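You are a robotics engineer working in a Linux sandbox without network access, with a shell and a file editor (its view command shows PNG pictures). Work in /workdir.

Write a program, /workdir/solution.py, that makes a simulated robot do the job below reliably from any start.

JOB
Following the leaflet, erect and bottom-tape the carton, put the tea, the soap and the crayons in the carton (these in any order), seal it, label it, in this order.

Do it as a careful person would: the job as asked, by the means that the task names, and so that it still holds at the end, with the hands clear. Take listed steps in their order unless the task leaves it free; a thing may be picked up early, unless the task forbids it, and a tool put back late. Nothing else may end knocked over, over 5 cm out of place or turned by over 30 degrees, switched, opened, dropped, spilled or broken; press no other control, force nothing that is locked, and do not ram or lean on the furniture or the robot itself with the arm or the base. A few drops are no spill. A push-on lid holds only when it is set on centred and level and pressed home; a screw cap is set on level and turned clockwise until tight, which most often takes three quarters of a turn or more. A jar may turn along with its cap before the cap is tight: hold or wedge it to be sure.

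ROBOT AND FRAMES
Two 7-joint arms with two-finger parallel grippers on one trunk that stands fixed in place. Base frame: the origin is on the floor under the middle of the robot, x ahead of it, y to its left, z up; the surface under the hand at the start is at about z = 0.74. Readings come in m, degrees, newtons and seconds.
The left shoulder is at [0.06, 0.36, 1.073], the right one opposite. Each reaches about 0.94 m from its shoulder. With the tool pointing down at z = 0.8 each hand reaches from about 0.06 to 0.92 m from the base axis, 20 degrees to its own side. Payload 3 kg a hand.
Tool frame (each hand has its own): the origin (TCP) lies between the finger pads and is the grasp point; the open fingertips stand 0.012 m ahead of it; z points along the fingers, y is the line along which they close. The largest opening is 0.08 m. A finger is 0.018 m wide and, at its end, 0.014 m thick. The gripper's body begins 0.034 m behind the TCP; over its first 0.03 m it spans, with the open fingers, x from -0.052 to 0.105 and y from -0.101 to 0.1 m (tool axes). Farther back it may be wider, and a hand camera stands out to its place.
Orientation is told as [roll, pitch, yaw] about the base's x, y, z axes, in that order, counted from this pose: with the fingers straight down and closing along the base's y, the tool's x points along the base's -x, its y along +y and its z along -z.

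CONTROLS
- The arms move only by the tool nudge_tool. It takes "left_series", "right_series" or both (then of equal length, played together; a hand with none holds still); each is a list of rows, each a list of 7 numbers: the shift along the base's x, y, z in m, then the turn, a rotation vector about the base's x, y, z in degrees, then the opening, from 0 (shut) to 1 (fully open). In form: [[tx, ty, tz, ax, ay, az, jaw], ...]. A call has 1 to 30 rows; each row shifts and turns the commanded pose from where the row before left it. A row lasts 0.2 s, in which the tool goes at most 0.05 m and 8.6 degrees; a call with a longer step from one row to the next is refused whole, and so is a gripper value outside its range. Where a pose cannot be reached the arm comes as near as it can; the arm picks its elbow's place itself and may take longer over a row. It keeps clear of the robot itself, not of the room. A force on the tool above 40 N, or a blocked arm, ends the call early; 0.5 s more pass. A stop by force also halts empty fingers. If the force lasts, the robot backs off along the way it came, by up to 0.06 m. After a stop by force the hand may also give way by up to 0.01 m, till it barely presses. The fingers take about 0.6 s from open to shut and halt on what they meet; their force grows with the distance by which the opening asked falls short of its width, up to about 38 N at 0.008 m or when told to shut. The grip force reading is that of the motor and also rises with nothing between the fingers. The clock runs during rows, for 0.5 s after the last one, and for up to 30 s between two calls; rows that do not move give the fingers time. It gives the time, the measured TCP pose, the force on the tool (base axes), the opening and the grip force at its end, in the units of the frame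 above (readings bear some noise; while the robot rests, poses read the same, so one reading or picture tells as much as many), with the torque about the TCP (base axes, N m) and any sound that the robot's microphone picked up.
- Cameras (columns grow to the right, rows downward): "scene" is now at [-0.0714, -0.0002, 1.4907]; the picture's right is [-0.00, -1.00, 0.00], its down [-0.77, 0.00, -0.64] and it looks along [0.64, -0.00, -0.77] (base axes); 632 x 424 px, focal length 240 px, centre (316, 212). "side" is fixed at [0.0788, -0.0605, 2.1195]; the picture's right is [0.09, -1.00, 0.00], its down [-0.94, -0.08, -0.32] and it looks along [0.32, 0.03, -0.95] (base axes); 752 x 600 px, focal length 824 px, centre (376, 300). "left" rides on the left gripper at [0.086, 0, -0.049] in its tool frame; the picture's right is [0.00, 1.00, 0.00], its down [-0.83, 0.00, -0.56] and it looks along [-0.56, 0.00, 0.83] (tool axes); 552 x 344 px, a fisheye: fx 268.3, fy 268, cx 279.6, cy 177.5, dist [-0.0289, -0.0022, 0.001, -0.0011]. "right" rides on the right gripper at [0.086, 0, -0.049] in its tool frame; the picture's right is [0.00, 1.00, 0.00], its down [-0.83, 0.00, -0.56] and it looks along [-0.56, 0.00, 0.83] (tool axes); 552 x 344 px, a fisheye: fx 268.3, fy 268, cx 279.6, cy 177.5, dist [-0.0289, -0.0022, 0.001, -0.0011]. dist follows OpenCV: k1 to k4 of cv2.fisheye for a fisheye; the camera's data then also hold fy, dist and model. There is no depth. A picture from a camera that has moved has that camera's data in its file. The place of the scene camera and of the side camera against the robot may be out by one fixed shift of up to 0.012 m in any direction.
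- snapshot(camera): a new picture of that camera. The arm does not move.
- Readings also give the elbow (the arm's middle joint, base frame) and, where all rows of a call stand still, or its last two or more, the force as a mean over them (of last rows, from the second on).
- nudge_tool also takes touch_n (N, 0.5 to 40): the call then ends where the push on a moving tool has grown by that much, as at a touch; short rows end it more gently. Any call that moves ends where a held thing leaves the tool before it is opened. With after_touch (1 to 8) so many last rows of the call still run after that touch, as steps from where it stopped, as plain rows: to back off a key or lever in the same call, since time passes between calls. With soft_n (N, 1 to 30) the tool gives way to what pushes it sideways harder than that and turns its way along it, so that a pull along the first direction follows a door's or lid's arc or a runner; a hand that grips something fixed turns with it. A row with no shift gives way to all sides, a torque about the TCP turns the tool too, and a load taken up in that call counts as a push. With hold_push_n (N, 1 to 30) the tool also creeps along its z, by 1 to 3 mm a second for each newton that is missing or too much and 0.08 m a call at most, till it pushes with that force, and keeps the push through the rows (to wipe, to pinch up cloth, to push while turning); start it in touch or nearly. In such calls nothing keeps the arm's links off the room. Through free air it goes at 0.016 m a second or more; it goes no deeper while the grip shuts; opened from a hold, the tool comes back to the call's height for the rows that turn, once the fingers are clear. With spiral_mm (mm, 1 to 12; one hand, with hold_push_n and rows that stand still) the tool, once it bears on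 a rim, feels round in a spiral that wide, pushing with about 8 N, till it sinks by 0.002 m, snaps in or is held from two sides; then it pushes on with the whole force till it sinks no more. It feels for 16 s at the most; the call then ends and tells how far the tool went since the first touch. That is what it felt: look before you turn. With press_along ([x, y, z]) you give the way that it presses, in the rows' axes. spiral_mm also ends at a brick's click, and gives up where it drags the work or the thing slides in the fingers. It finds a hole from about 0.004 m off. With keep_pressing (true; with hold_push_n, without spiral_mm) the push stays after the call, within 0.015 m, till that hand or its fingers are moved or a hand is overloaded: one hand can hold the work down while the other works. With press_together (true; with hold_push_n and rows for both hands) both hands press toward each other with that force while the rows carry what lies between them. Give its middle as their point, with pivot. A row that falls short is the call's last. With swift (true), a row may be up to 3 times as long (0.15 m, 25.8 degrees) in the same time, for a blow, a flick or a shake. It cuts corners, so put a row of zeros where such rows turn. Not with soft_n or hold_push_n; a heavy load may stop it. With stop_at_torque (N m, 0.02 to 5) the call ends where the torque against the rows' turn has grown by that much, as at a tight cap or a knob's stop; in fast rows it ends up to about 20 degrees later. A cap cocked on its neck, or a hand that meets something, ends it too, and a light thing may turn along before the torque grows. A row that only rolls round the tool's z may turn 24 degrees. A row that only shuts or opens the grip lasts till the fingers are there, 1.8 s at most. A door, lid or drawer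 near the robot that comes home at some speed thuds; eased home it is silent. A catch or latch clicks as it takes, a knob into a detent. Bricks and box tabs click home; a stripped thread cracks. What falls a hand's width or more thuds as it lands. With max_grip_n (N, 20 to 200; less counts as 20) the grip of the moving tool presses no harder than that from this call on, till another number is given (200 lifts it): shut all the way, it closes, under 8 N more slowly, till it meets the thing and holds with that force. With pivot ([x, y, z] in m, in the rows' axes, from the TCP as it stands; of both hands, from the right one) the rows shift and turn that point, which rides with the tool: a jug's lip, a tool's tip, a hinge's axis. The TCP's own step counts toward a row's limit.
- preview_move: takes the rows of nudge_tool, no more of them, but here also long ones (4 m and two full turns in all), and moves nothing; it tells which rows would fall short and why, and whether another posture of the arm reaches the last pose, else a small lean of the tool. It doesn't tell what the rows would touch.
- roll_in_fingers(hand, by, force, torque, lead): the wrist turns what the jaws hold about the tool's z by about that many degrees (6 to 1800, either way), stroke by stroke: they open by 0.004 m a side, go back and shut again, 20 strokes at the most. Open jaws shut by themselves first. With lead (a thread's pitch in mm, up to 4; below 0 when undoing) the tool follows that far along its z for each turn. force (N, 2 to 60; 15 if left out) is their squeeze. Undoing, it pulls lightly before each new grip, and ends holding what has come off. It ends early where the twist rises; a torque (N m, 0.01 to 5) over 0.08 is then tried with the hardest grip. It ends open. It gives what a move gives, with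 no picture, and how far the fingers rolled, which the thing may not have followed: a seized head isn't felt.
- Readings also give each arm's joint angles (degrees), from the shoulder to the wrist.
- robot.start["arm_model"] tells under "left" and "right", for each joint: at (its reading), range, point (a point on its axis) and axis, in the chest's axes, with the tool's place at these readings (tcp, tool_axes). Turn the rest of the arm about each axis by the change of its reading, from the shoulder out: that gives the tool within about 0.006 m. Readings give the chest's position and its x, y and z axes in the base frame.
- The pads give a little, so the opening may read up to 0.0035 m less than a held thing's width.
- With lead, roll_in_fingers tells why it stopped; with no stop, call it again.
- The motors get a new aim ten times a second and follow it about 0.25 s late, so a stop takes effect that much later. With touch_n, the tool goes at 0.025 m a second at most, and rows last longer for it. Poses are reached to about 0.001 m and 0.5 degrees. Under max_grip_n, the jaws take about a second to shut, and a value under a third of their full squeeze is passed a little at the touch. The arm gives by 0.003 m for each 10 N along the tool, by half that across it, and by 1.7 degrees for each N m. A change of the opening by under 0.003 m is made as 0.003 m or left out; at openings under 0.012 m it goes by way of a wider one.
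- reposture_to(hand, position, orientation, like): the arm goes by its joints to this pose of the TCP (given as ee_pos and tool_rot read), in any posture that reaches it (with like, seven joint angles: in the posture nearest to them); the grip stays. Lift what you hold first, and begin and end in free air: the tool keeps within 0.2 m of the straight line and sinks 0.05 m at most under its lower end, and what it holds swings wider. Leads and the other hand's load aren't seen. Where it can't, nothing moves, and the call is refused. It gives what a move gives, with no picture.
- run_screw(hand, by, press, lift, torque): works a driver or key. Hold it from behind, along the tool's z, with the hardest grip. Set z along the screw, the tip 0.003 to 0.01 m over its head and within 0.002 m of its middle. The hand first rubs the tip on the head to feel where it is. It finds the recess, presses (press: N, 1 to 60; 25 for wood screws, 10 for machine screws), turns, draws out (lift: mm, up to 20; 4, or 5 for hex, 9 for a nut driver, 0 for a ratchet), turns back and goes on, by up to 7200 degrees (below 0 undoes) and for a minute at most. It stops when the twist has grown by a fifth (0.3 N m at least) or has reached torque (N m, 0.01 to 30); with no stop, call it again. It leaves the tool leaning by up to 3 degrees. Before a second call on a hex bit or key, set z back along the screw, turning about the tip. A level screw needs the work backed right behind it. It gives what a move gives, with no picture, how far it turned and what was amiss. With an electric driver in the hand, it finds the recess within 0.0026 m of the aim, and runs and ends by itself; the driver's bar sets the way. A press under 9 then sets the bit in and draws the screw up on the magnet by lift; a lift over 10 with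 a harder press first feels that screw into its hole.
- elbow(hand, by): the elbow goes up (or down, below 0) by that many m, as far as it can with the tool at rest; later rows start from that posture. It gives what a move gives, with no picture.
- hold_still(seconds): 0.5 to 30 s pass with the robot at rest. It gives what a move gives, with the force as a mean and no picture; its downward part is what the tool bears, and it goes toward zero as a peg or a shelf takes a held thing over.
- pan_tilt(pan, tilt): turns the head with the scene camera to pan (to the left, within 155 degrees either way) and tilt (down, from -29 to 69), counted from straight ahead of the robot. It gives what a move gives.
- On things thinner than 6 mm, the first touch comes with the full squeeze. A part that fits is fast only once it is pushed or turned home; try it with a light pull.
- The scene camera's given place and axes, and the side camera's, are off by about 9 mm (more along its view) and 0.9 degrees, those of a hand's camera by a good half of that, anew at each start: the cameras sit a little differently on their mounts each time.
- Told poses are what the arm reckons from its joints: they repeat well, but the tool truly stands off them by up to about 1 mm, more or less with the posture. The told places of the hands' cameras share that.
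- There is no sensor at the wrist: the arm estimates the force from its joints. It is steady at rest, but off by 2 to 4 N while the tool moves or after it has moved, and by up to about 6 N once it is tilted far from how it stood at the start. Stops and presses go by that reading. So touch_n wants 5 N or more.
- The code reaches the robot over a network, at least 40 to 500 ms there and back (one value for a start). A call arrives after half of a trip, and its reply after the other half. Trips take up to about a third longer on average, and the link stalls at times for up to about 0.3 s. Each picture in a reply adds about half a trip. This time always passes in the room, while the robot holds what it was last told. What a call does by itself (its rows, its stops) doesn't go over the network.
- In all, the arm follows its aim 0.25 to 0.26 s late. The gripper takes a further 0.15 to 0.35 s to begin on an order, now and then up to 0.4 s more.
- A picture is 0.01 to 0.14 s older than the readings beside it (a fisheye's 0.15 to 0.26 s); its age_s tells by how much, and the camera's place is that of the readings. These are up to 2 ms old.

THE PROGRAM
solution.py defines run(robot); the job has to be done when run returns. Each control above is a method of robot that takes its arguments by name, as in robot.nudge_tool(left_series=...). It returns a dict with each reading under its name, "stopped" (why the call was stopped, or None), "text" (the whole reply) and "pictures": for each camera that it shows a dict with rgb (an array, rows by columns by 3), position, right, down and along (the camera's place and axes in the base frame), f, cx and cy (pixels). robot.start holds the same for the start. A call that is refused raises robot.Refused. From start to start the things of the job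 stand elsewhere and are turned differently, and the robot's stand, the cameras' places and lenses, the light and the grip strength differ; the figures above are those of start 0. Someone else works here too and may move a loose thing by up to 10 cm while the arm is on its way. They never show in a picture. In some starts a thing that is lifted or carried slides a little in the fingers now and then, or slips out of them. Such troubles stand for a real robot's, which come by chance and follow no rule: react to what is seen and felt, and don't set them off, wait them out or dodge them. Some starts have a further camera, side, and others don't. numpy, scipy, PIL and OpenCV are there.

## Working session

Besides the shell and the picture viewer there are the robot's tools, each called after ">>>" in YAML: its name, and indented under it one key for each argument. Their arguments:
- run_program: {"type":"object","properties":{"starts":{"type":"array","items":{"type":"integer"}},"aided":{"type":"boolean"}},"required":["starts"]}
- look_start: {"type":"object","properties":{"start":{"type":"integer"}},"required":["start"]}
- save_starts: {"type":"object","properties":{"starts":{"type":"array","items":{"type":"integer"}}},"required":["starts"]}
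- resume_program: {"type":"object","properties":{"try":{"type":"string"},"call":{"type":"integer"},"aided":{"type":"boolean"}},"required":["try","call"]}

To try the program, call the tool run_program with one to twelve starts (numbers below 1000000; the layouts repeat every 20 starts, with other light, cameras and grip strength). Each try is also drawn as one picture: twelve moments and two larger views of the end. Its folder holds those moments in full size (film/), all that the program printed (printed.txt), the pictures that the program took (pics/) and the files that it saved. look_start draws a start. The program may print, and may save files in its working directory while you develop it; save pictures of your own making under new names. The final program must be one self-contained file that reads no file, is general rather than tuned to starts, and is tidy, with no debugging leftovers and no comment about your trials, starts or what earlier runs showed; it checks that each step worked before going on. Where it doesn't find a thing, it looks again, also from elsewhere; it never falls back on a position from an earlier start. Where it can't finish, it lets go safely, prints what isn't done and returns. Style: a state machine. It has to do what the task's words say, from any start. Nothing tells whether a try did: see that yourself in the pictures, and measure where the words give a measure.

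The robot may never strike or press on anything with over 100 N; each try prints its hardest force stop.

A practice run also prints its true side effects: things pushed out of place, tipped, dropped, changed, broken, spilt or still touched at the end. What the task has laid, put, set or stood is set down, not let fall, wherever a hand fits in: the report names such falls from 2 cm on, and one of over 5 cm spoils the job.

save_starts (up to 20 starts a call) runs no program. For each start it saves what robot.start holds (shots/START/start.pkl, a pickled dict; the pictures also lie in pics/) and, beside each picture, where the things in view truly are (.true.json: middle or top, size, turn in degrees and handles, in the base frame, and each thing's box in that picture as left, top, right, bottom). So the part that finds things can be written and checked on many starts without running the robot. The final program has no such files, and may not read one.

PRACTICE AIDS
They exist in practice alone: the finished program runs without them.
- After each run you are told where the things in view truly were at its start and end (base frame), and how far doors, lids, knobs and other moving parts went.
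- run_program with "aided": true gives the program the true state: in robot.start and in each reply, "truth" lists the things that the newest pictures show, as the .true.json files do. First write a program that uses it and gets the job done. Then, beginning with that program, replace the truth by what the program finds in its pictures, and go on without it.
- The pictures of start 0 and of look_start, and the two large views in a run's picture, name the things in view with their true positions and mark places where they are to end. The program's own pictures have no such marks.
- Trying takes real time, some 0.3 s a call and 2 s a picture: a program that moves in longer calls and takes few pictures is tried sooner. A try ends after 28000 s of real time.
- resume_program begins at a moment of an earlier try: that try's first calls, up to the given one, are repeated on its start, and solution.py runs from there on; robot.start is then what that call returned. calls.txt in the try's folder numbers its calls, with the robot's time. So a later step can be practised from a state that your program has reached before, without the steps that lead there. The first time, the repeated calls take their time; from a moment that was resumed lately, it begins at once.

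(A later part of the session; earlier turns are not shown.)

```bash
cd /workdir && wc -l src/*.py && cat src/d_job.py
```

```text
  331 src/a_base.py
  137 src/a_pic.py
  251 src/a_shapes.py
  155 src/b_eyes.py
  366 src/c_plan.py
  488 src/d_job.py
 1728 total
# ---------------------------------------------------------------------------- the job

class Job:
    """The state machine. Each state is a method that returns the name of the next one.

    survey > make_room > lay_out > stand_up > inspect. From there on, inspect checks the carton after
    each step and picks the next: square, place_tube, spread, fold_ends, fold_sides, take_gun (> tape >
    return_gun > check_gun), turn_over, spread, pack, the same folding and taping, place_parcel,
    take_label (> stick_label), finish. Any trouble leads to recover, too much of it to give_up.
    """

    STEPS = ('erect the carton', 'tape the bottom', *(f'pack the {name}' for name in GOODS), 'tape the top', 'label the carton')
    MOST_VISITS = 9

    def __init__(self, robot):
        self.arms = Arms(robot)
        self.eyes = Eyes(robot, self.arms)
        self.state, self.visits, self.done = 'survey', Counter(), set()
        self.layout = self.flat = None
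        self.carton = self.before = None                # the carton as last seen or expected, and as it was before the step
        self.gun_home = self.good_home = None           # where what is in the hands came from
        self.packed = {}

    def run(self):
        while self.state:
            self.visits[self.state] += 1
            if self.state != 'inspect' and self.visits[self.state] > self.MOST_VISITS:
                self.state = 'give_up'
            try:
                self.state = getattr(self, self.state)()
            except (Trouble, self.arms.robot.Refused) as trouble:
                print(f'{self.state}: {trouble}')
                self.state = 'recover'
        missing = [step for step in self.STEPS if step not in self.done]
        print('Not done: ' + ', '.join(missing) if missing else 'The carton is packed, sealed and labelled.')

    def expect(self, **changes):
        self.before, self.carton = self.carton, self.carton._replace(**changes)

    def look_at_carton(self):
        """Measures the carton. Tells whether it stands."""
        seen = self.eyes.carton(*filter(None, (self.carton, self.before)))
        self.flat, self.carton, self.before = (None, seen, None) if isinstance(seen, Carton) else (seen, None, None)
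        return self.carton is not None

    def askew(self):
        return self.carton.end == 'bottom' and self.carton.skew < 83 and max(self.carton.flaps) < 20

    def inspect(self):
        if not self.look_at_carton():
            return 'lay_out'
        box, _, flaps, end = self.carton
        if min(flaps[2:]) > 80:
            return 'check_tape'
        if self.askew():
            return 'square' if box.heading > 35 else 'place_tube'
        self.done.add('erect the carton')
        if not box.near(self.layout.work, *((0.015, 5) if end == 'bottom' and abs(flaps[2]) < 10 else (0.05, 20))):
            return 'place_tube'
        if end == 'top':
            self.layout.open_carton = box
            for name in [name for name in self.layout.goods if self.eyes.holds(box, name)]:
                self.packed[name] = self.layout.goods.pop(name)
                self.done.add(f'pack the {name}')
            if self.layout.goods:
                return 'pack' if max(flaps[2:]) < -52 else 'spread'
        if min(flaps[:2]) < 40:
            return 'fold_ends' if max(flaps[2:]) < -23 else 'spread'
        return 'fold_sides' if min(flaps[2:]) < 25 else 'take_gun'

    def check_tape(self):
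        box, _, _, end = self.carton
        if f'tape the {end}' in self.done or self.eyes.taped(box, RIM[end]):
            self.done.add(f'tape the {end}')
        elif self.visits['tape'] < 2:
            return 'take_gun'
        return 'turn_over' if end == 'bottom' else 'check_label'

    def check_label(self):
        if self.eyes.labelled(label_place(self.carton.box), RIM['top'] + CARD):
            self.done.add('label the carton')
            return 'finish'
        return 'place_parcel'

    def finish(self):
        self.arms.park()

    # ---- trouble

    def withdraw(self):
        """Puts a good in the hand back, and takes the hands away from the work."""
        arms = self.arms
        if arms.holds('right') and self.good_home:
            self.set_down(self.good_home)
        free = [h for h in HANDS if not (h == 'left' and self.gun_home and arms.holds(h))]
        arms.go(**{h: [arms.aim[h].opened(min(arms.width(h) / 0.08 + 0.2, 1))] for h in free})
        arms.go(**{h: [arms.aim[h].shifted(-0.015 * arms.aim[h].R[:, 2])] for h in free}, exact=False)
        arms.park(*free)

    def recover(self):
        self.withdraw()
        if self.gun_home:
            return 'return_gun' if self.arms.holds('left') else 'check_gun'
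        return 'inspect' if self.carton else 'make_room' if self.layout and self.layout.work else 'survey'

    def give_up(self):
        for action in self.withdraw, self.drop_nothing, self.withdraw:
            with suppress(Trouble, self.arms.robot.Refused):
                action()

    def drop_nothing(self):
        """Lowers whatever the hands still hold till it rests on something."""
        self.gun_home = self.good_home = None
        for hand in filter(self.arms.holds, HANDS):
            with suppress(Trouble):
                self.arms.move(hand, self.arms.aim[hand].at_height(0.02), step=0.005, exact=False)

    # ---- getting ready

    def survey(self):
        self.layout, self.flat = self.eyes.survey()
        self.layout.choose_places(self.flat)
        return 'make_room'

    def make_room(self):
        names = self.layout.in_the_way()
        if not names:
            return 'lay_out'
        name = max(names, key=lambda name: round(self.layout.best_grip(name, MOVING)[2], 3))
        self.layout.goods[name] = self.eyes.good(name, self.layout.goods[name])
        if name in self.layout.in_the_way():
            self.put_aside(name)
        return 'make_room'

    def put_aside(self, name):
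        pose, spot, room = self.layout.best_grip(name, MOVING)
        if room < 0.001:
            return self.drag(name)
        goal, room = self.layout.free_place(name)
        if room < 0:
            raise Trouble(f'there is no room to put the {name} aside')
        self.take_good(name, pose)
        self.set_down(Pose(goal.world(spot.local(pose.p)), goal.axes @ spot.axes.T @ pose.R, pose.jaw))
        self.layout.goods[name].spot = goal
        if not self.eyes.good_in_place(name, self.layout.goods[name]):
            self.layout.goods[name] = self.eyes.good(name, self.layout.goods[name])

    def drag(self, name):
        arms, (pose, shift) = self.arms, self.layout.best_drag(name)
        arms.travel(right=pose.raised(0.02))
        arms.press('right', pose, 9)
        arms.move('right', arms.aim['right'].shifted(shift), step=0.006)

    def take_good(self, name, pose):
        good = self.layout.goods[name]
        self.arms.travel(right=pose.raised(0.05))
        if not self.eyes.good_in_place(name, good):
            raise Trouble(f'the {name} has been moved')
        self.arms.move('right', pose, step=0.015)
        if abs(self.arms.grip('right', 0.0) - good.size[1]) > 0.006:
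            raise Trouble(f'the {name} is not between the fingers')
        self.good_home = pose

    def set_down(self, pose):
        self.arms.travel(right=pose.raised(0.02).opened(None))
        with suppress(Trouble):                         # if it has slid in the fingers, it meets the table early
            self.arms.move('right', pose.raised(0.001).opened(None), step=0.006)
        self.arms.grip('right', pose.jaw)
        self.good_home = None
        self.arms.move('right', pose.raised(0.1))

    # ---- erecting the carton

    def lay_out(self):
        """Slides the flat carton under the left fingertips to where it is opened, its bottom flaps toward the robot."""
        arms, goal = self.arms, self.layout.stand.moved(by=-90)
        self.flat = flat = self.eyes.flat(self.flat)
        if flat.near(goal, 0.025, 10):
            return 'stand_up'
        by = wrap(goal.heading - flat.heading)
        by += 3 * np.sign(by)                           # the card lags behind the fingers
        yaw = -60 - by / 2
        if not flat.near(goal, 0.04, 180):              # both fingers bear only if they slide abreast
            yaw += wrap(heading_of(goal.origin - flat.origin) - yaw, 180)
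            yaw += 180 * (yaw < -185) - 180 * (yaw > 55)
            by = np.clip(yaw + by, -185, 55) - yaw
        way = [flat] + [Spot(goal.x, goal.y, flat.heading + part) for part in np.linspace(0, by, 7)]
        self.flat = way[-1]
        way = [touching(spot(0.02, 0, 0.011), leaning(level(yaw + spot.heading - flat.heading), 0), 1.0) for spot in way]
        arms.park('right')
        arms.travel(left=way[0].raised(0.025))
        if not self.eyes.flat_in_place(flat):
            raise Trouble('the flat carton has been moved')
        arms.press('left', way[0], 11)
        arms.move('left', *[pose.shifted(arms.aim['left'].p - way[0].p) for pose in way], step=0.02)
        arms.move('left', way[-1].raised(0.05))
        return 'lay_out'

    def stand_up(self):
        """Lifts a bottom flap, stands the carton up by it and swings it open once, after which it stands by itself."""
        arms, flat, stand = self.arms, self.flat, self.layout.stand
        arms.travel(left=pinning(flat, 0.025), right=lifting_flap(flat, 3, 0.082).raised(0.02))
        arms.go([pinning(flat, 0.002)], [lifting_flap(flat, 3, 0.082)], step=0.005)
        arms.move('right', *[lifting_flap(flat, a, 0.066) for a in (3, 12, 25, 40, 55)],
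                  lifting_flap(flat, 65, 0.064), lifting_flap(flat, 65, 0.042), step=0.006)
        grip = arms.aim['right']._replace(p=flat(0.049, -0.049 - 0.047 * cos(65), 0.01 + 0.047 * sin(65)), jaw=0.0)
        arms.move('right', grip, step=0.008)
        if not 0.0015 < arms.grip('right', 0.0) < 0.006:
            raise Trouble('the bottom flap is not between the fingers')
        self.before, self.carton = flat, Carton(stand.moved(by=72), 40, (0, 0, 0, -27), 'bottom')
        pushing, holding = opening(stand, 3)
        ready = pushing.shifted(0.02 * stand.a)
        arms.move('left', arms.aim['left'].raised(0.05), ready.shifted(0.1 * stand.n))
        arms.move('right', Pose(grip.p + 0.08 * UP + 0.03 * flat.n, lifting_flap(flat, 0, 0).R), holding.raised(0.015), step=0.02)
        arms.move('right', holding.raised(0.015), holding.raised(0.015), holding, step=0.005)
        arms.move('left', ready, step=0.02)
        arms.go(*zip(*[opening(stand, skew) for skew in np.linspace(3, 90, 10)]), step=0.008)
        arms.wait(2)
        arms.go(*zip(*[opening(stand, skew) for skew in np.linspace(90, 35, 6)]), step=0.008)
        arms.grip('right', 0.5)
        arms.go([arms.aim['left'].shifted(0.08 * stand.n)], [arms.aim['right'].raised(0.07)])
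        return 'inspect'

    def square(self):
        """Pushes the sharp corners together well past square, so that the tube springs back to square."""
        box, skew, *_ = self.carton
        self.carton = self.carton._replace(box=Spot(box.x, box.y, heading_of(LENGTH * box.a + WIDTH * level(box.heading + skew)) - 35), skew=88)
        self.arms.travel(**dict(zip(HANDS, squeezing(box, skew, skew, 0.03))))
        self.arms.go(*zip(*[squeezing(box, skew, angle) for angle in np.linspace(skew, 135, 10)]), step=0.008)
        self.arms.wait(2)
        self.arms.go(*zip(*[squeezing(box, skew, angle) for angle in np.linspace(135, 60, 6)]), step=0.008)
        return 'inspect'

    def place_tube(self):
        """Takes the tube by its front flap to the work place, or back to where it can be squared."""
        arms, carton = self.arms, self.carton
        goal = self.layout.stand.moved(by=52) if self.askew() else self.layout.work
        way = [holding_front_flap(carton.box.toward(goal, share), *carton[1:]) for share in np.linspace(0, 1, 10)]
        arms.park('right')
        arms.travel(left=way[0].opened(0.6))
        if arms.grip('left', 0.0) < 0.0015:
            raise Trouble('the front flap is not between the fingers')
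        arms.move('left', *[pose.raised(0.002) for pose in way], way[-1], step=0.02)
        arms.grip('left', 0.4)
        self.carton = carton._replace(box=goal)
        return 'inspect'

    # ---- shutting an end

    def spread(self):
        """Bends the long flaps outward, clear of the short ones; at the top so far that the hand can reach in."""
        arms, box, rim = self.arms, self.carton.box, RIM[self.carton.end]
        most, rest = (80, 38) if self.carton.end == 'bottom' else (115, 67)
        start = -vec(*self.carton.flaps[2:])
        levers = np.interp(start - start[::-1], (-25, 0, 25), (0.058, 0.053, 0.042))   # evens out the two pushes, or the tube would slide

        def both(angles):
            return [[spreading(box, rim, side, angle, lever) for angle in column]
                    for side, column, lever in zip((1, -1), np.transpose(angles), levers)]

        arms.travel(**{h: way[0] for h, way in zip(HANDS, both([start - 14]))})
        arms.go(*both([np.minimum(start + by, most) for by in np.linspace(0, most - start.min(), 14)]))
        arms.wait(1 if self.carton.end == 'bottom' else 4)
        arms.go(*both([(angle, angle) for angle in np.linspace(most, rest - 20, 5)]))
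        self.carton = self.carton._replace(flaps=(0, 0, -rest, -rest))
        return 'inspect'

    def fold_ends(self):
        """Folds a short flap in by pressing on its edge, which pins the light carton to the table meanwhile."""
        box, rim = self.carton.box, RIM[self.carton.end]
        flaps = list(self.carton.flaps)
        standing, end = (0, -1) if flaps[0] < 40 else (1, 1)
        angles = np.linspace(flaps[standing], 90, 10)
        way = [folding_end(box, rim, end, angle, np.interp(angle, (20, 60), (0.068, 0.074))) for angle in angles]
        self.arms.travel(left=Arms.PARK['left'], right=way[0].raised(0.015))
        self.arms.move('right', *way, step=0.004)
        self.arms.move('right', *[folding_end(box, rim, end, angle, 0.059, 0.013) for angle in (100, 110)], step=0.008)
        self.arms.move('right', *[folding_end(box, rim, end, angle, 0.075) for angle in range(90, 39, -10)], step=0.015)
        flaps[standing] = 54
        self.carton = self.carton._replace(flaps=tuple(flaps))
        return 'inspect'

    def fold_sides(self):
        """Folds the long flaps over the short ones, which are held down for it, and creases them."""
        arms, box, rim = self.arms, self.carton.box, RIM[self.carton.end]
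        starts = {h: max(angle - 15, -80) for h, angle in zip(HANDS, self.carton.flaps[2:])}
        arms.travel(left=beside_flap(box, rim, 1, starts['left']), right=holding_ends(box, rim, -0.06))
        arms.move('right', holding_ends(box, rim, 0.02), step=0.01)
        for hand, side in SIDE.items():
            if hand == 'right':
                arms.travel(right=beside_flap(box, rim, side, starts[hand]))
            way = [folding_side(box, rim, side, angle) for angle in np.linspace(starts[hand], 90, 14)]
            arms.move(hand, *way, way[-1].raised(-0.007), step=0.008)
        arms.wait(8)
        arms.go(*[[folding_side(box, rim, side, angle) for angle in (75, 60, 45, 30, 10)] for side in (1, -1)])
        self.carton = self.carton._replace(flaps=(88, 88, 48, 48))
        return 'inspect'

    # ---- taping

    def gun_way(self):
        """From over the gun's place to beside the carton. The gun is rolled on edge first, where its weight cannot twist it."""
        box, lying = self.carton.box, gripping_gun(self.layout.gun, 44)
        on_edge, hanging = taping(box.moved(left=0.1), RIM['bottom'], ((0.14, 0.18, 150, 0), (0.0, 0.1, 100, 0)))
        return lying.at_height(0.2), on_edge._replace(p=vec(0.62, self.layout.gun.y / 2 + 0.12, TABLE + 0.44)), hanging

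    def lift_gun(self):
        arms, gun = self.arms, self.layout.gun
        pose = gripping_gun(gun).opened(0.55)
        behind = pose.shifted(-0.012 * gun.a)
        arms.travel(left=behind.raised(0.06)._replace(R=turn(30 * UP) @ pose.R))
        arms.move('left', behind.raised(0.06))
        if not self.eyes.gun_in_place(gun):
            raise Trouble('the gun has been moved')
        arms.move('left', behind, pose, step=0.01)
        if abs(arms.grip('left', 0.0) - 0.022) > 0.004:
            raise Trouble("the gun's handle is not between the fingers")
        self.gun_home = self.gun_home or gun
        arms.move('left', *[gripping_gun(gun, rolled) for rolled in range(4, 45, 4)], exact=False)

    def set_gun_down(self):
        pose = gripping_gun(self.gun_home)
        self.layout.gun = self.gun_home
        self.arms.move('left', pose.raised(0.15), pose.raised(0.06), step=0.025, exact=False)
        with suppress(Trouble):                         # if it has slid in the fingers, it meets the table early
            self.arms.move('left', pose, step=0.008)
        self.arms.grip('left', 0.55)
        self.arms.move('left', self.arms.aim['left'].shifted(-0.012 * self.gun_home.a))

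    def take_gun(self):
        self.layout.gun = self.eyes.gun(self.layout.gun)
        self.lift_gun()
        lifted, on_edge, hanging = self.gun_way()
        self.arms.move('left', lifted, on_edge, step=0.025, exact=False)
        self.arms.straighten('left')
        self.arms.cross('left', hanging)
        return 'tape'

    def tape(self):
        """Runs the gun up the near wall, along the seam and down the far wall, while the right hand holds the carton."""
        arms, box, rim = self.arms, self.carton.box, RIM[self.carton.end]
        if not self.eyes.carton(self.carton).box.near(box, 0.008, 3):
            raise Trouble('the carton has been moved')
        slip = self.eyes.gun_slip()
        twist = np.interp(arms.reading['left_grasp_force'], (20, 38), (22, 15))

        def roll(way, step):
            arms.move('left', *taping(box, rim, way, slip, twist), step=step)

        arms.travel(right=holding_seam(box, rim, -0.06))
        arms.press('right', holding_seam(box, rim, 0.004), 25)
        self.expect(flaps=SEALED)
        roll(TAPE_START, 0.025)
        roll(TAPE_NEAR, 0.005)
        roll(TAPE_CORNER, 0.005)
        landing = taping(box, rim, TAPE_LAND, slip)[0]
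        arms.press('left', landing.raised(0.005), 8)
        slip[0] += arms.aim['left'].p[2] - landing.p[2]
        roll(TAPE_LAND, 0.005)
        clear = holding_lid(box, rim, -0.05)
        arms.move('right', arms.aim['right'].raised(0.02), arms.aim['right'].raised(0.04).shifted(-0.14 * box.n),
                  clear.shifted(0.06 * box.a - 0.12 * box.n))
        roll(TAPE_TOP, 0.008)
        arms.move('right', clear)
        arms.press('right', holding_lid(box, rim, 0.004), 20)
        roll(TAPE_FAR, 0.005)
        arms.heard = ''
        for stage in TAPE_CUT:
            roll([stage], 0.005)
            if 'snap' in arms.heard:
                break
        roll([(*stage[:3], 0), *TAPE_END], 0.02)
        arms.move('right', clear)
        return 'return_gun'

    def return_gun(self):
        _, on_edge, hanging = self.gun_way()
        self.arms.move('left', self.arms.aim['left'].at_height(hanging.p[2] - TABLE - 0.02), exact=False)
        if self.arms.aim['left'].R[2, 0] < -0.4:
            self.arms.cross('left', hanging)
            self.arms.cross('left', on_edge)
        self.set_gun_down()
        return 'check_gun'

    def check_gun(self):
        self.layout.gun = self.eyes.gun(self.layout.gun)
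        if self.layout.gun.near(self.gun_home, 0.02, 12) or self.visits['check_gun'] > 4:
            self.gun_home = None
            return 'inspect'
        self.lift_gun()
        self.set_gun_down()
        return 'check_gun'

    # ---- turning it upright and packing it

    def turn_over(self):
        """Clamps the carton between the open fingertips of both hands and turns it end over end."""
        arms, box, work = self.arms, self.carton.box, self.layout.work

        def both(*stages):
            return [[clamping(box.toward(work, stage[0] / 180), side, *stage) for stage in stages] for side in (1, -1)]

        arms.travel(**{h: way[0] for h, way in zip(HANDS, both((0, 0.02)))})
        arms.go(*both((0, -0.005)), step=0.005)
        self.expect(box=work, skew=180 - self.carton.skew, flaps=(0, 0, 0, 0), end='top')
        arms.go(*both(*[(turned, -0.005, 0.008) for turned in np.linspace(0, 180, 30)]))
        arms.go(*both((180, -0.005)), step=0.004)
        arms.go(*both((180, 0.025)), step=0.01)
        self.visits.clear()
        return 'inspect'

    def pack(self):
        arms, layout, box = self.arms, self.layout, self.carton.box
        name = next(iter(layout.goods))
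        good = layout.goods[name] = self.eyes.good(name, layout.goods[name])
        style, (ahead, yaw) = packing_style(name, good.size), BERTHS[name]
        pose, _, room = layout.best_grip(name, [style])
        if room < 0.003:
            self.put_aside(name)
            return 'pack'
        arms.park('left')
        self.take_good(name, pose)
        floor = 2 * CARD + (self.packed['soap'].size[2] if name == 'crayons' else 0)
        down = Pose(box(ahead, 0, max(0.069, floor + good.size[2] + style.over_top - 0.002)), leaning(level(box.heading + yaw), 0))
        arms.travel(right=down.raised(0.035))
        with suppress(Trouble):                         # if it has slid in the fingers, it meets the floor early
            arms.move('right', down, step=0.006)
        arms.grip('right', pose.jaw)
        self.good_home = None
        arms.move('right', down.at_height(0.26))
        return 'inspect'

    # ---- labelling

    def place_parcel(self):
        """Slides the sealed carton between both hands to where it leaves room at the feeder."""
        box = self.carton.box
        goal = self.layout.labelling_place(box)
        if box.near(goal, 0.015, 180) or self.visits['place_parcel'] > 2:
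            return 'take_label'

        def both(spot, gap):
            return [[pushing_parcel(spot, side, gap)] for side in (1, -1)]

        self.arms.travel(**{h: way[0] for h, way in zip(HANDS, both(box, 0.012))})
        self.arms.go(*both(box, -0.002), step=0.005)
        self.carton = self.carton._replace(box=goal)
        self.arms.go(*both(goal, -0.002), step=0.01)
        self.arms.go(*both(goal, 0.012), step=0.01)
        return 'inspect'

    def take_label(self):
        """Pinches the end of the label that stands out of the feeder and peels it off."""
        arms, top = self.arms, FEEDER[2]
        arms.park('left')
        self.layout.label = label = self.eyes.label(self.layout.label)
        ready = holding_label(label, -0.08, top + 0.005, 0.4)
        arms.travel(right=ready)
        arms.move('right', holding_label(label, -0.04, top + 0.005), holding_label(label, -0.04, top + 0.013), step=0.006)
        arms.move('right', holding_label(label, -0.042, top + 0.017, 0.2))
        arms.move('right', holding_label(label, -0.044, top + 0.021, 0.0))
        arms.grip('right', 0.0)
        arms.move('right', holding_label(label, -0.04, top + 0.09), step=0.005)
        arms.move('right', holding_label(label, -0.04, top + 0.2))
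        self.eyes.glance('right')
        return 'stick_label'

    def stick_label(self):
        """Sets the label's free end on the front flap, pins it there, lets go and dabs it down all over."""
        arms, lid = self.arms, RIM['top'] + CARD
        label = label_place(self.carton.box)
        start = laying_label(label, lid, 0)
        arms.travel(left=pressing_label(label, 0.04, -0.16, lid + 0.04))
        arms.move('right', start.raised(0.1), start.raised(0.015))
        arms.move('right', start, laying_label(label, lid, 0.02), step=0.004)
        arms.move('left', pressing_label(label, 0.04, -0.012, lid + 0.03), step=0.02)
        arms.go([pressing_label(label, 0.04, -0.012, lid - 0.002)], [laying_label(label, lid, 0.04)], step=0.004)
        arms.grip('right', 0.25)
        arms.move('right', arms.aim['right'].shifted(-0.04 * label.a), step=0.004)
        arms.move('right', arms.aim['right'].shifted(0.14 * label.n + 0.03 * UP))
        for left in (0, -0.02, 0.02):
            arms.move('left', *[pressing_label(label, ahead, left, lid + height)
                                for ahead in np.linspace(0.04, -0.04, 5) for height in (0.02, 0.003, -0.002, -0.002, 0.02)], step=0.012)
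        return 'inspect'


def run(robot):
    Job(robot).run()
```

```bash
cd /workdir && cat src/b_eyes.py
```

```text
# ---------------------------------------------------------------------------- seeing

def viewing(hand, target, offset):
    """The pose that looks at a target from about this offset, but not from too near the shoulder."""
    x, y, _ = target + offset - SHOULDER[hand]
    eye = target + offset + max(np.sqrt(max(0.33 ** 2 - y ** 2, 0)) - x, 0) * X
    return looking(eye, target, unit((target - eye + 0.12 * (target - SHOULDER[hand])) * (1, 1, 0) + max(eye[0] - target[0], 0) * X))


def overview(x, apart, z, aim, roll):
    return {h: looking(vec(x, 0.09 + side * apart, z), vec(aim, 0.09 + side * 0.19, TABLE), level(-side * roll))
            for h, side in SIDE.items()}


class Eyes:
    """Finds and checks things with the hand cameras."""

    OVERVIEWS = (overview(0.42, 0.39, 1.12, 0.62, 45), overview(0.3, 0.26, 1.08, 0.7, 0),
                 overview(0.45, 0.34, 1.15, 0.62, -50), overview(0.58, 0.29, 1.22, 0.6, 0))

    def __init__(self, robot, arms):
        self.robot, self.arms = robot, arms
        self.mounts = self.colours = self.table = self.pictures = None

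    def snapshots(self, poses):
        away = {h: pose for h, pose in poses.items() if np.linalg.norm(self.arms.aim[h].p - pose.p) > 0.02}
        if away:
            self.arms.travel(exact=False, **away)
        self.arms.wait(0.5)                             # a picture is older than the pose told with it
        return [(h, self.robot.snapshot(camera=h)['pictures'][h]) for h in poses]

    def develop(self, snapshots):
        self.pictures = [Picture(told, self.mounts[h], self.colours[h]) for h, told in snapshots]
        return self.pictures

    def look(self, **poses):
        return self.develop(self.snapshots(poses))

    def glance(self, hand):
        return self.look(**{hand: self.arms.aim[hand]})

    # ---- finding

    def survey(self):
        """Calibrates the cameras and finds everything: the layout, and the flat carton's spot."""
        snapshots = [snapshot for poses in self.OVERVIEWS for snapshot in self.snapshots(poses)]
        self.mounts = fit_mounts(snapshots)
        self.colours = {h: table_colour([told for hand, told in snapshots if hand == h]) for h in HANDS}
        pictures = self.develop(snapshots)
        self.table = Table(pictures)

        def place(shape):
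            return (shape.fit(pictures, self.table) or self.search([shape])).spot

        goods = {name: Block(place(GoodShape(name, size)), size) for name, size in GOODS.items()}
        return Layout(self.table, place(LeafletShape()), place(FeederShape()), place(GunShape()), goods), place(FlatShape())

    def search(self, shapes):
        """Looks the whole table over from other places."""
        for poses in (Arms.PARK, *self.OVERVIEWS):
            pictures = self.look(**{h: poses[h] for h in HANDS if not self.arms.holds(h)})
            if fit := best_fit(shapes, pictures, self.table):
                return fit
        raise Trouble(f'the {shapes[0].name} is not to be seen')

    def find(self, shapes, view):
        """Measures a thing that has one of these shapes. view gives the poses that see a spot well."""
        for _ in range(3):
            fit = best_fit(shapes, self.look(**view(shapes[0].guess)), self.table)
            if fit and fit.spot.near(shapes[0].guess, 0.04, 180):
                return fit
            fit = fit or self.search(shapes)
            for shape in shapes:
                shape.guess = fit.spot
        raise Trouble(f'the {shapes[0].name} cannot be measured')

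    def flat(self, guess):
        def view(flat):
            return {h: viewing(h, flat() + 0.03 * X, vec(-0.17, side * 0.2, 0.33)) for h, side in SIDE.items()}

        return self.find([FlatShape(guess)], view).spot

    def carton(self, *guesses):
        """The carton, which is about like one of some guesses: a Carton if it stands, a Spot if it lies flat."""
        def view(box):
            middle = box(up=RIM[guesses[0].end] - 0.04)
            return {h: viewing(h, middle + vec(0.02, -side * 0.03, 0), vec(-0.17, side * 0.25, 0.29))
                    for h, side in SIDE.items() if not self.arms.holds(h)}

        fit = self.find([CartonShape(guess) if isinstance(guess, Carton) else FlatShape(guess) for guess in guesses], view)
        return Carton(fit.spot, fit.rest[0], tuple(fit.rest[1:]), fit.shape.end) if len(fit.rest) else fit.spot

    def good(self, name, guess):
        def view(spot):
            return {'right': viewing('right', spot(), 0.3 * UP - 0.13 * unit((spot() - SHOULDER['right']) * (1, 1, 0)))}

        sizes = [size for size in permutations(GOODS[name]) if size[0] > size[1]]           # it may lie on any side
        fit = self.find([GoodShape(name, size, guess.spot) for size in sizes], view)
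        return Block(fit.spot, fit.shape.size)

    def gun(self, guess):
        def view(gun):
            return {'left': viewing('left', gun(0.01), 0.29 * UP - 0.11 * gun.a)}

        return self.find([GunShape(guess)], view).spot

    def label(self, guess):
        def view(label):
            return {'right': looking(label(-0.09, -0.03, 0.29), label(-0.01, 0, FEEDER[2]), label.a)}

        return self.find([FeederShape(guess)], view).spot

    def gun_slip(self):
        """How the gun has moved between the left pads."""
        hand = self.arms.pose('left')
        handle = hand.p - 0.04 * hand.R[:, 0]
        for offset in (-0.17, -0.24, 0.01), (-0.08, -0.3, 0.04):
            if fit := HeldGunShape(hand).fit(self.look(right=looking(handle + offset, handle, UP))):
                return vec(*fit.spot)
        raise Trouble("the gun's handle is not to be seen in the hand")

    # ---- checking

    def share(self, colour, points):
        """How much of some points has a colour, in the latest picture that shows most of it."""
        return max(p.at(p.tinted(colour), points).mean() for p in self.pictures)

    def good_in_place(self, name, good):
        fit = GoodShape(name, good.size, good.spot).fit(self.glance('right'))
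        return fit and fit.spot.near(good.spot, 0.008, 6)

    def gun_in_place(self, gun):
        self.glance('left')
        return self.share('red', gun.world(grid(np.linspace(-0.13, -0.06, 15), (-0.02, -0.014), 0.04))) > 0.8

    def flat_in_place(self, flat):
        self.glance('right')
        around = grid(np.linspace(-0.2, 0.2, 21), np.linspace(-0.15, 0.15, 16), 0.011)
        return self.share('card', flat.world(around[(abs(around[..., :2]) > vec(*FLAT) / 2 + 0.02).any(-1)])) < 0.15

    def holds(self, box, name):
        """Whether the latest pictures show a good through the open top of the carton."""
        return self.share(name, box.world(grid(np.linspace(-0.09, 0.09, 37), np.linspace(-0.06, 0.06, 25), RIM['top']))) > 0.02

    def taped(self, box, rim):
        """Whether tape lies along the seam and down the near wall in the latest pictures, and down the far wall too."""
        across = (-0.008, 0.008)
        seam = box.world(grid(np.linspace(-0.095, 0.095, 20), across, rim + CARD))
        near, far = (box.world(list(product([end * 0.104], across, rim - np.linspace(0.005, 0.03, 6)))) for end in (-1, 1))
        shares = self.share('tape', seam), self.share('tape', near)
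        self.look(right=looking(box(0.2, -0.08, 0.37), box(0.22, -0.04), -level(60)))
        return min(*shares, self.share('tape', far)) > 0.5

    def labelled(self, label, height):
        return self.share('paper', label.world(grid(np.linspace(-0.04, 0.04, 17), np.linspace(-0.02, 0.02, 9), height))) > 0.4
```

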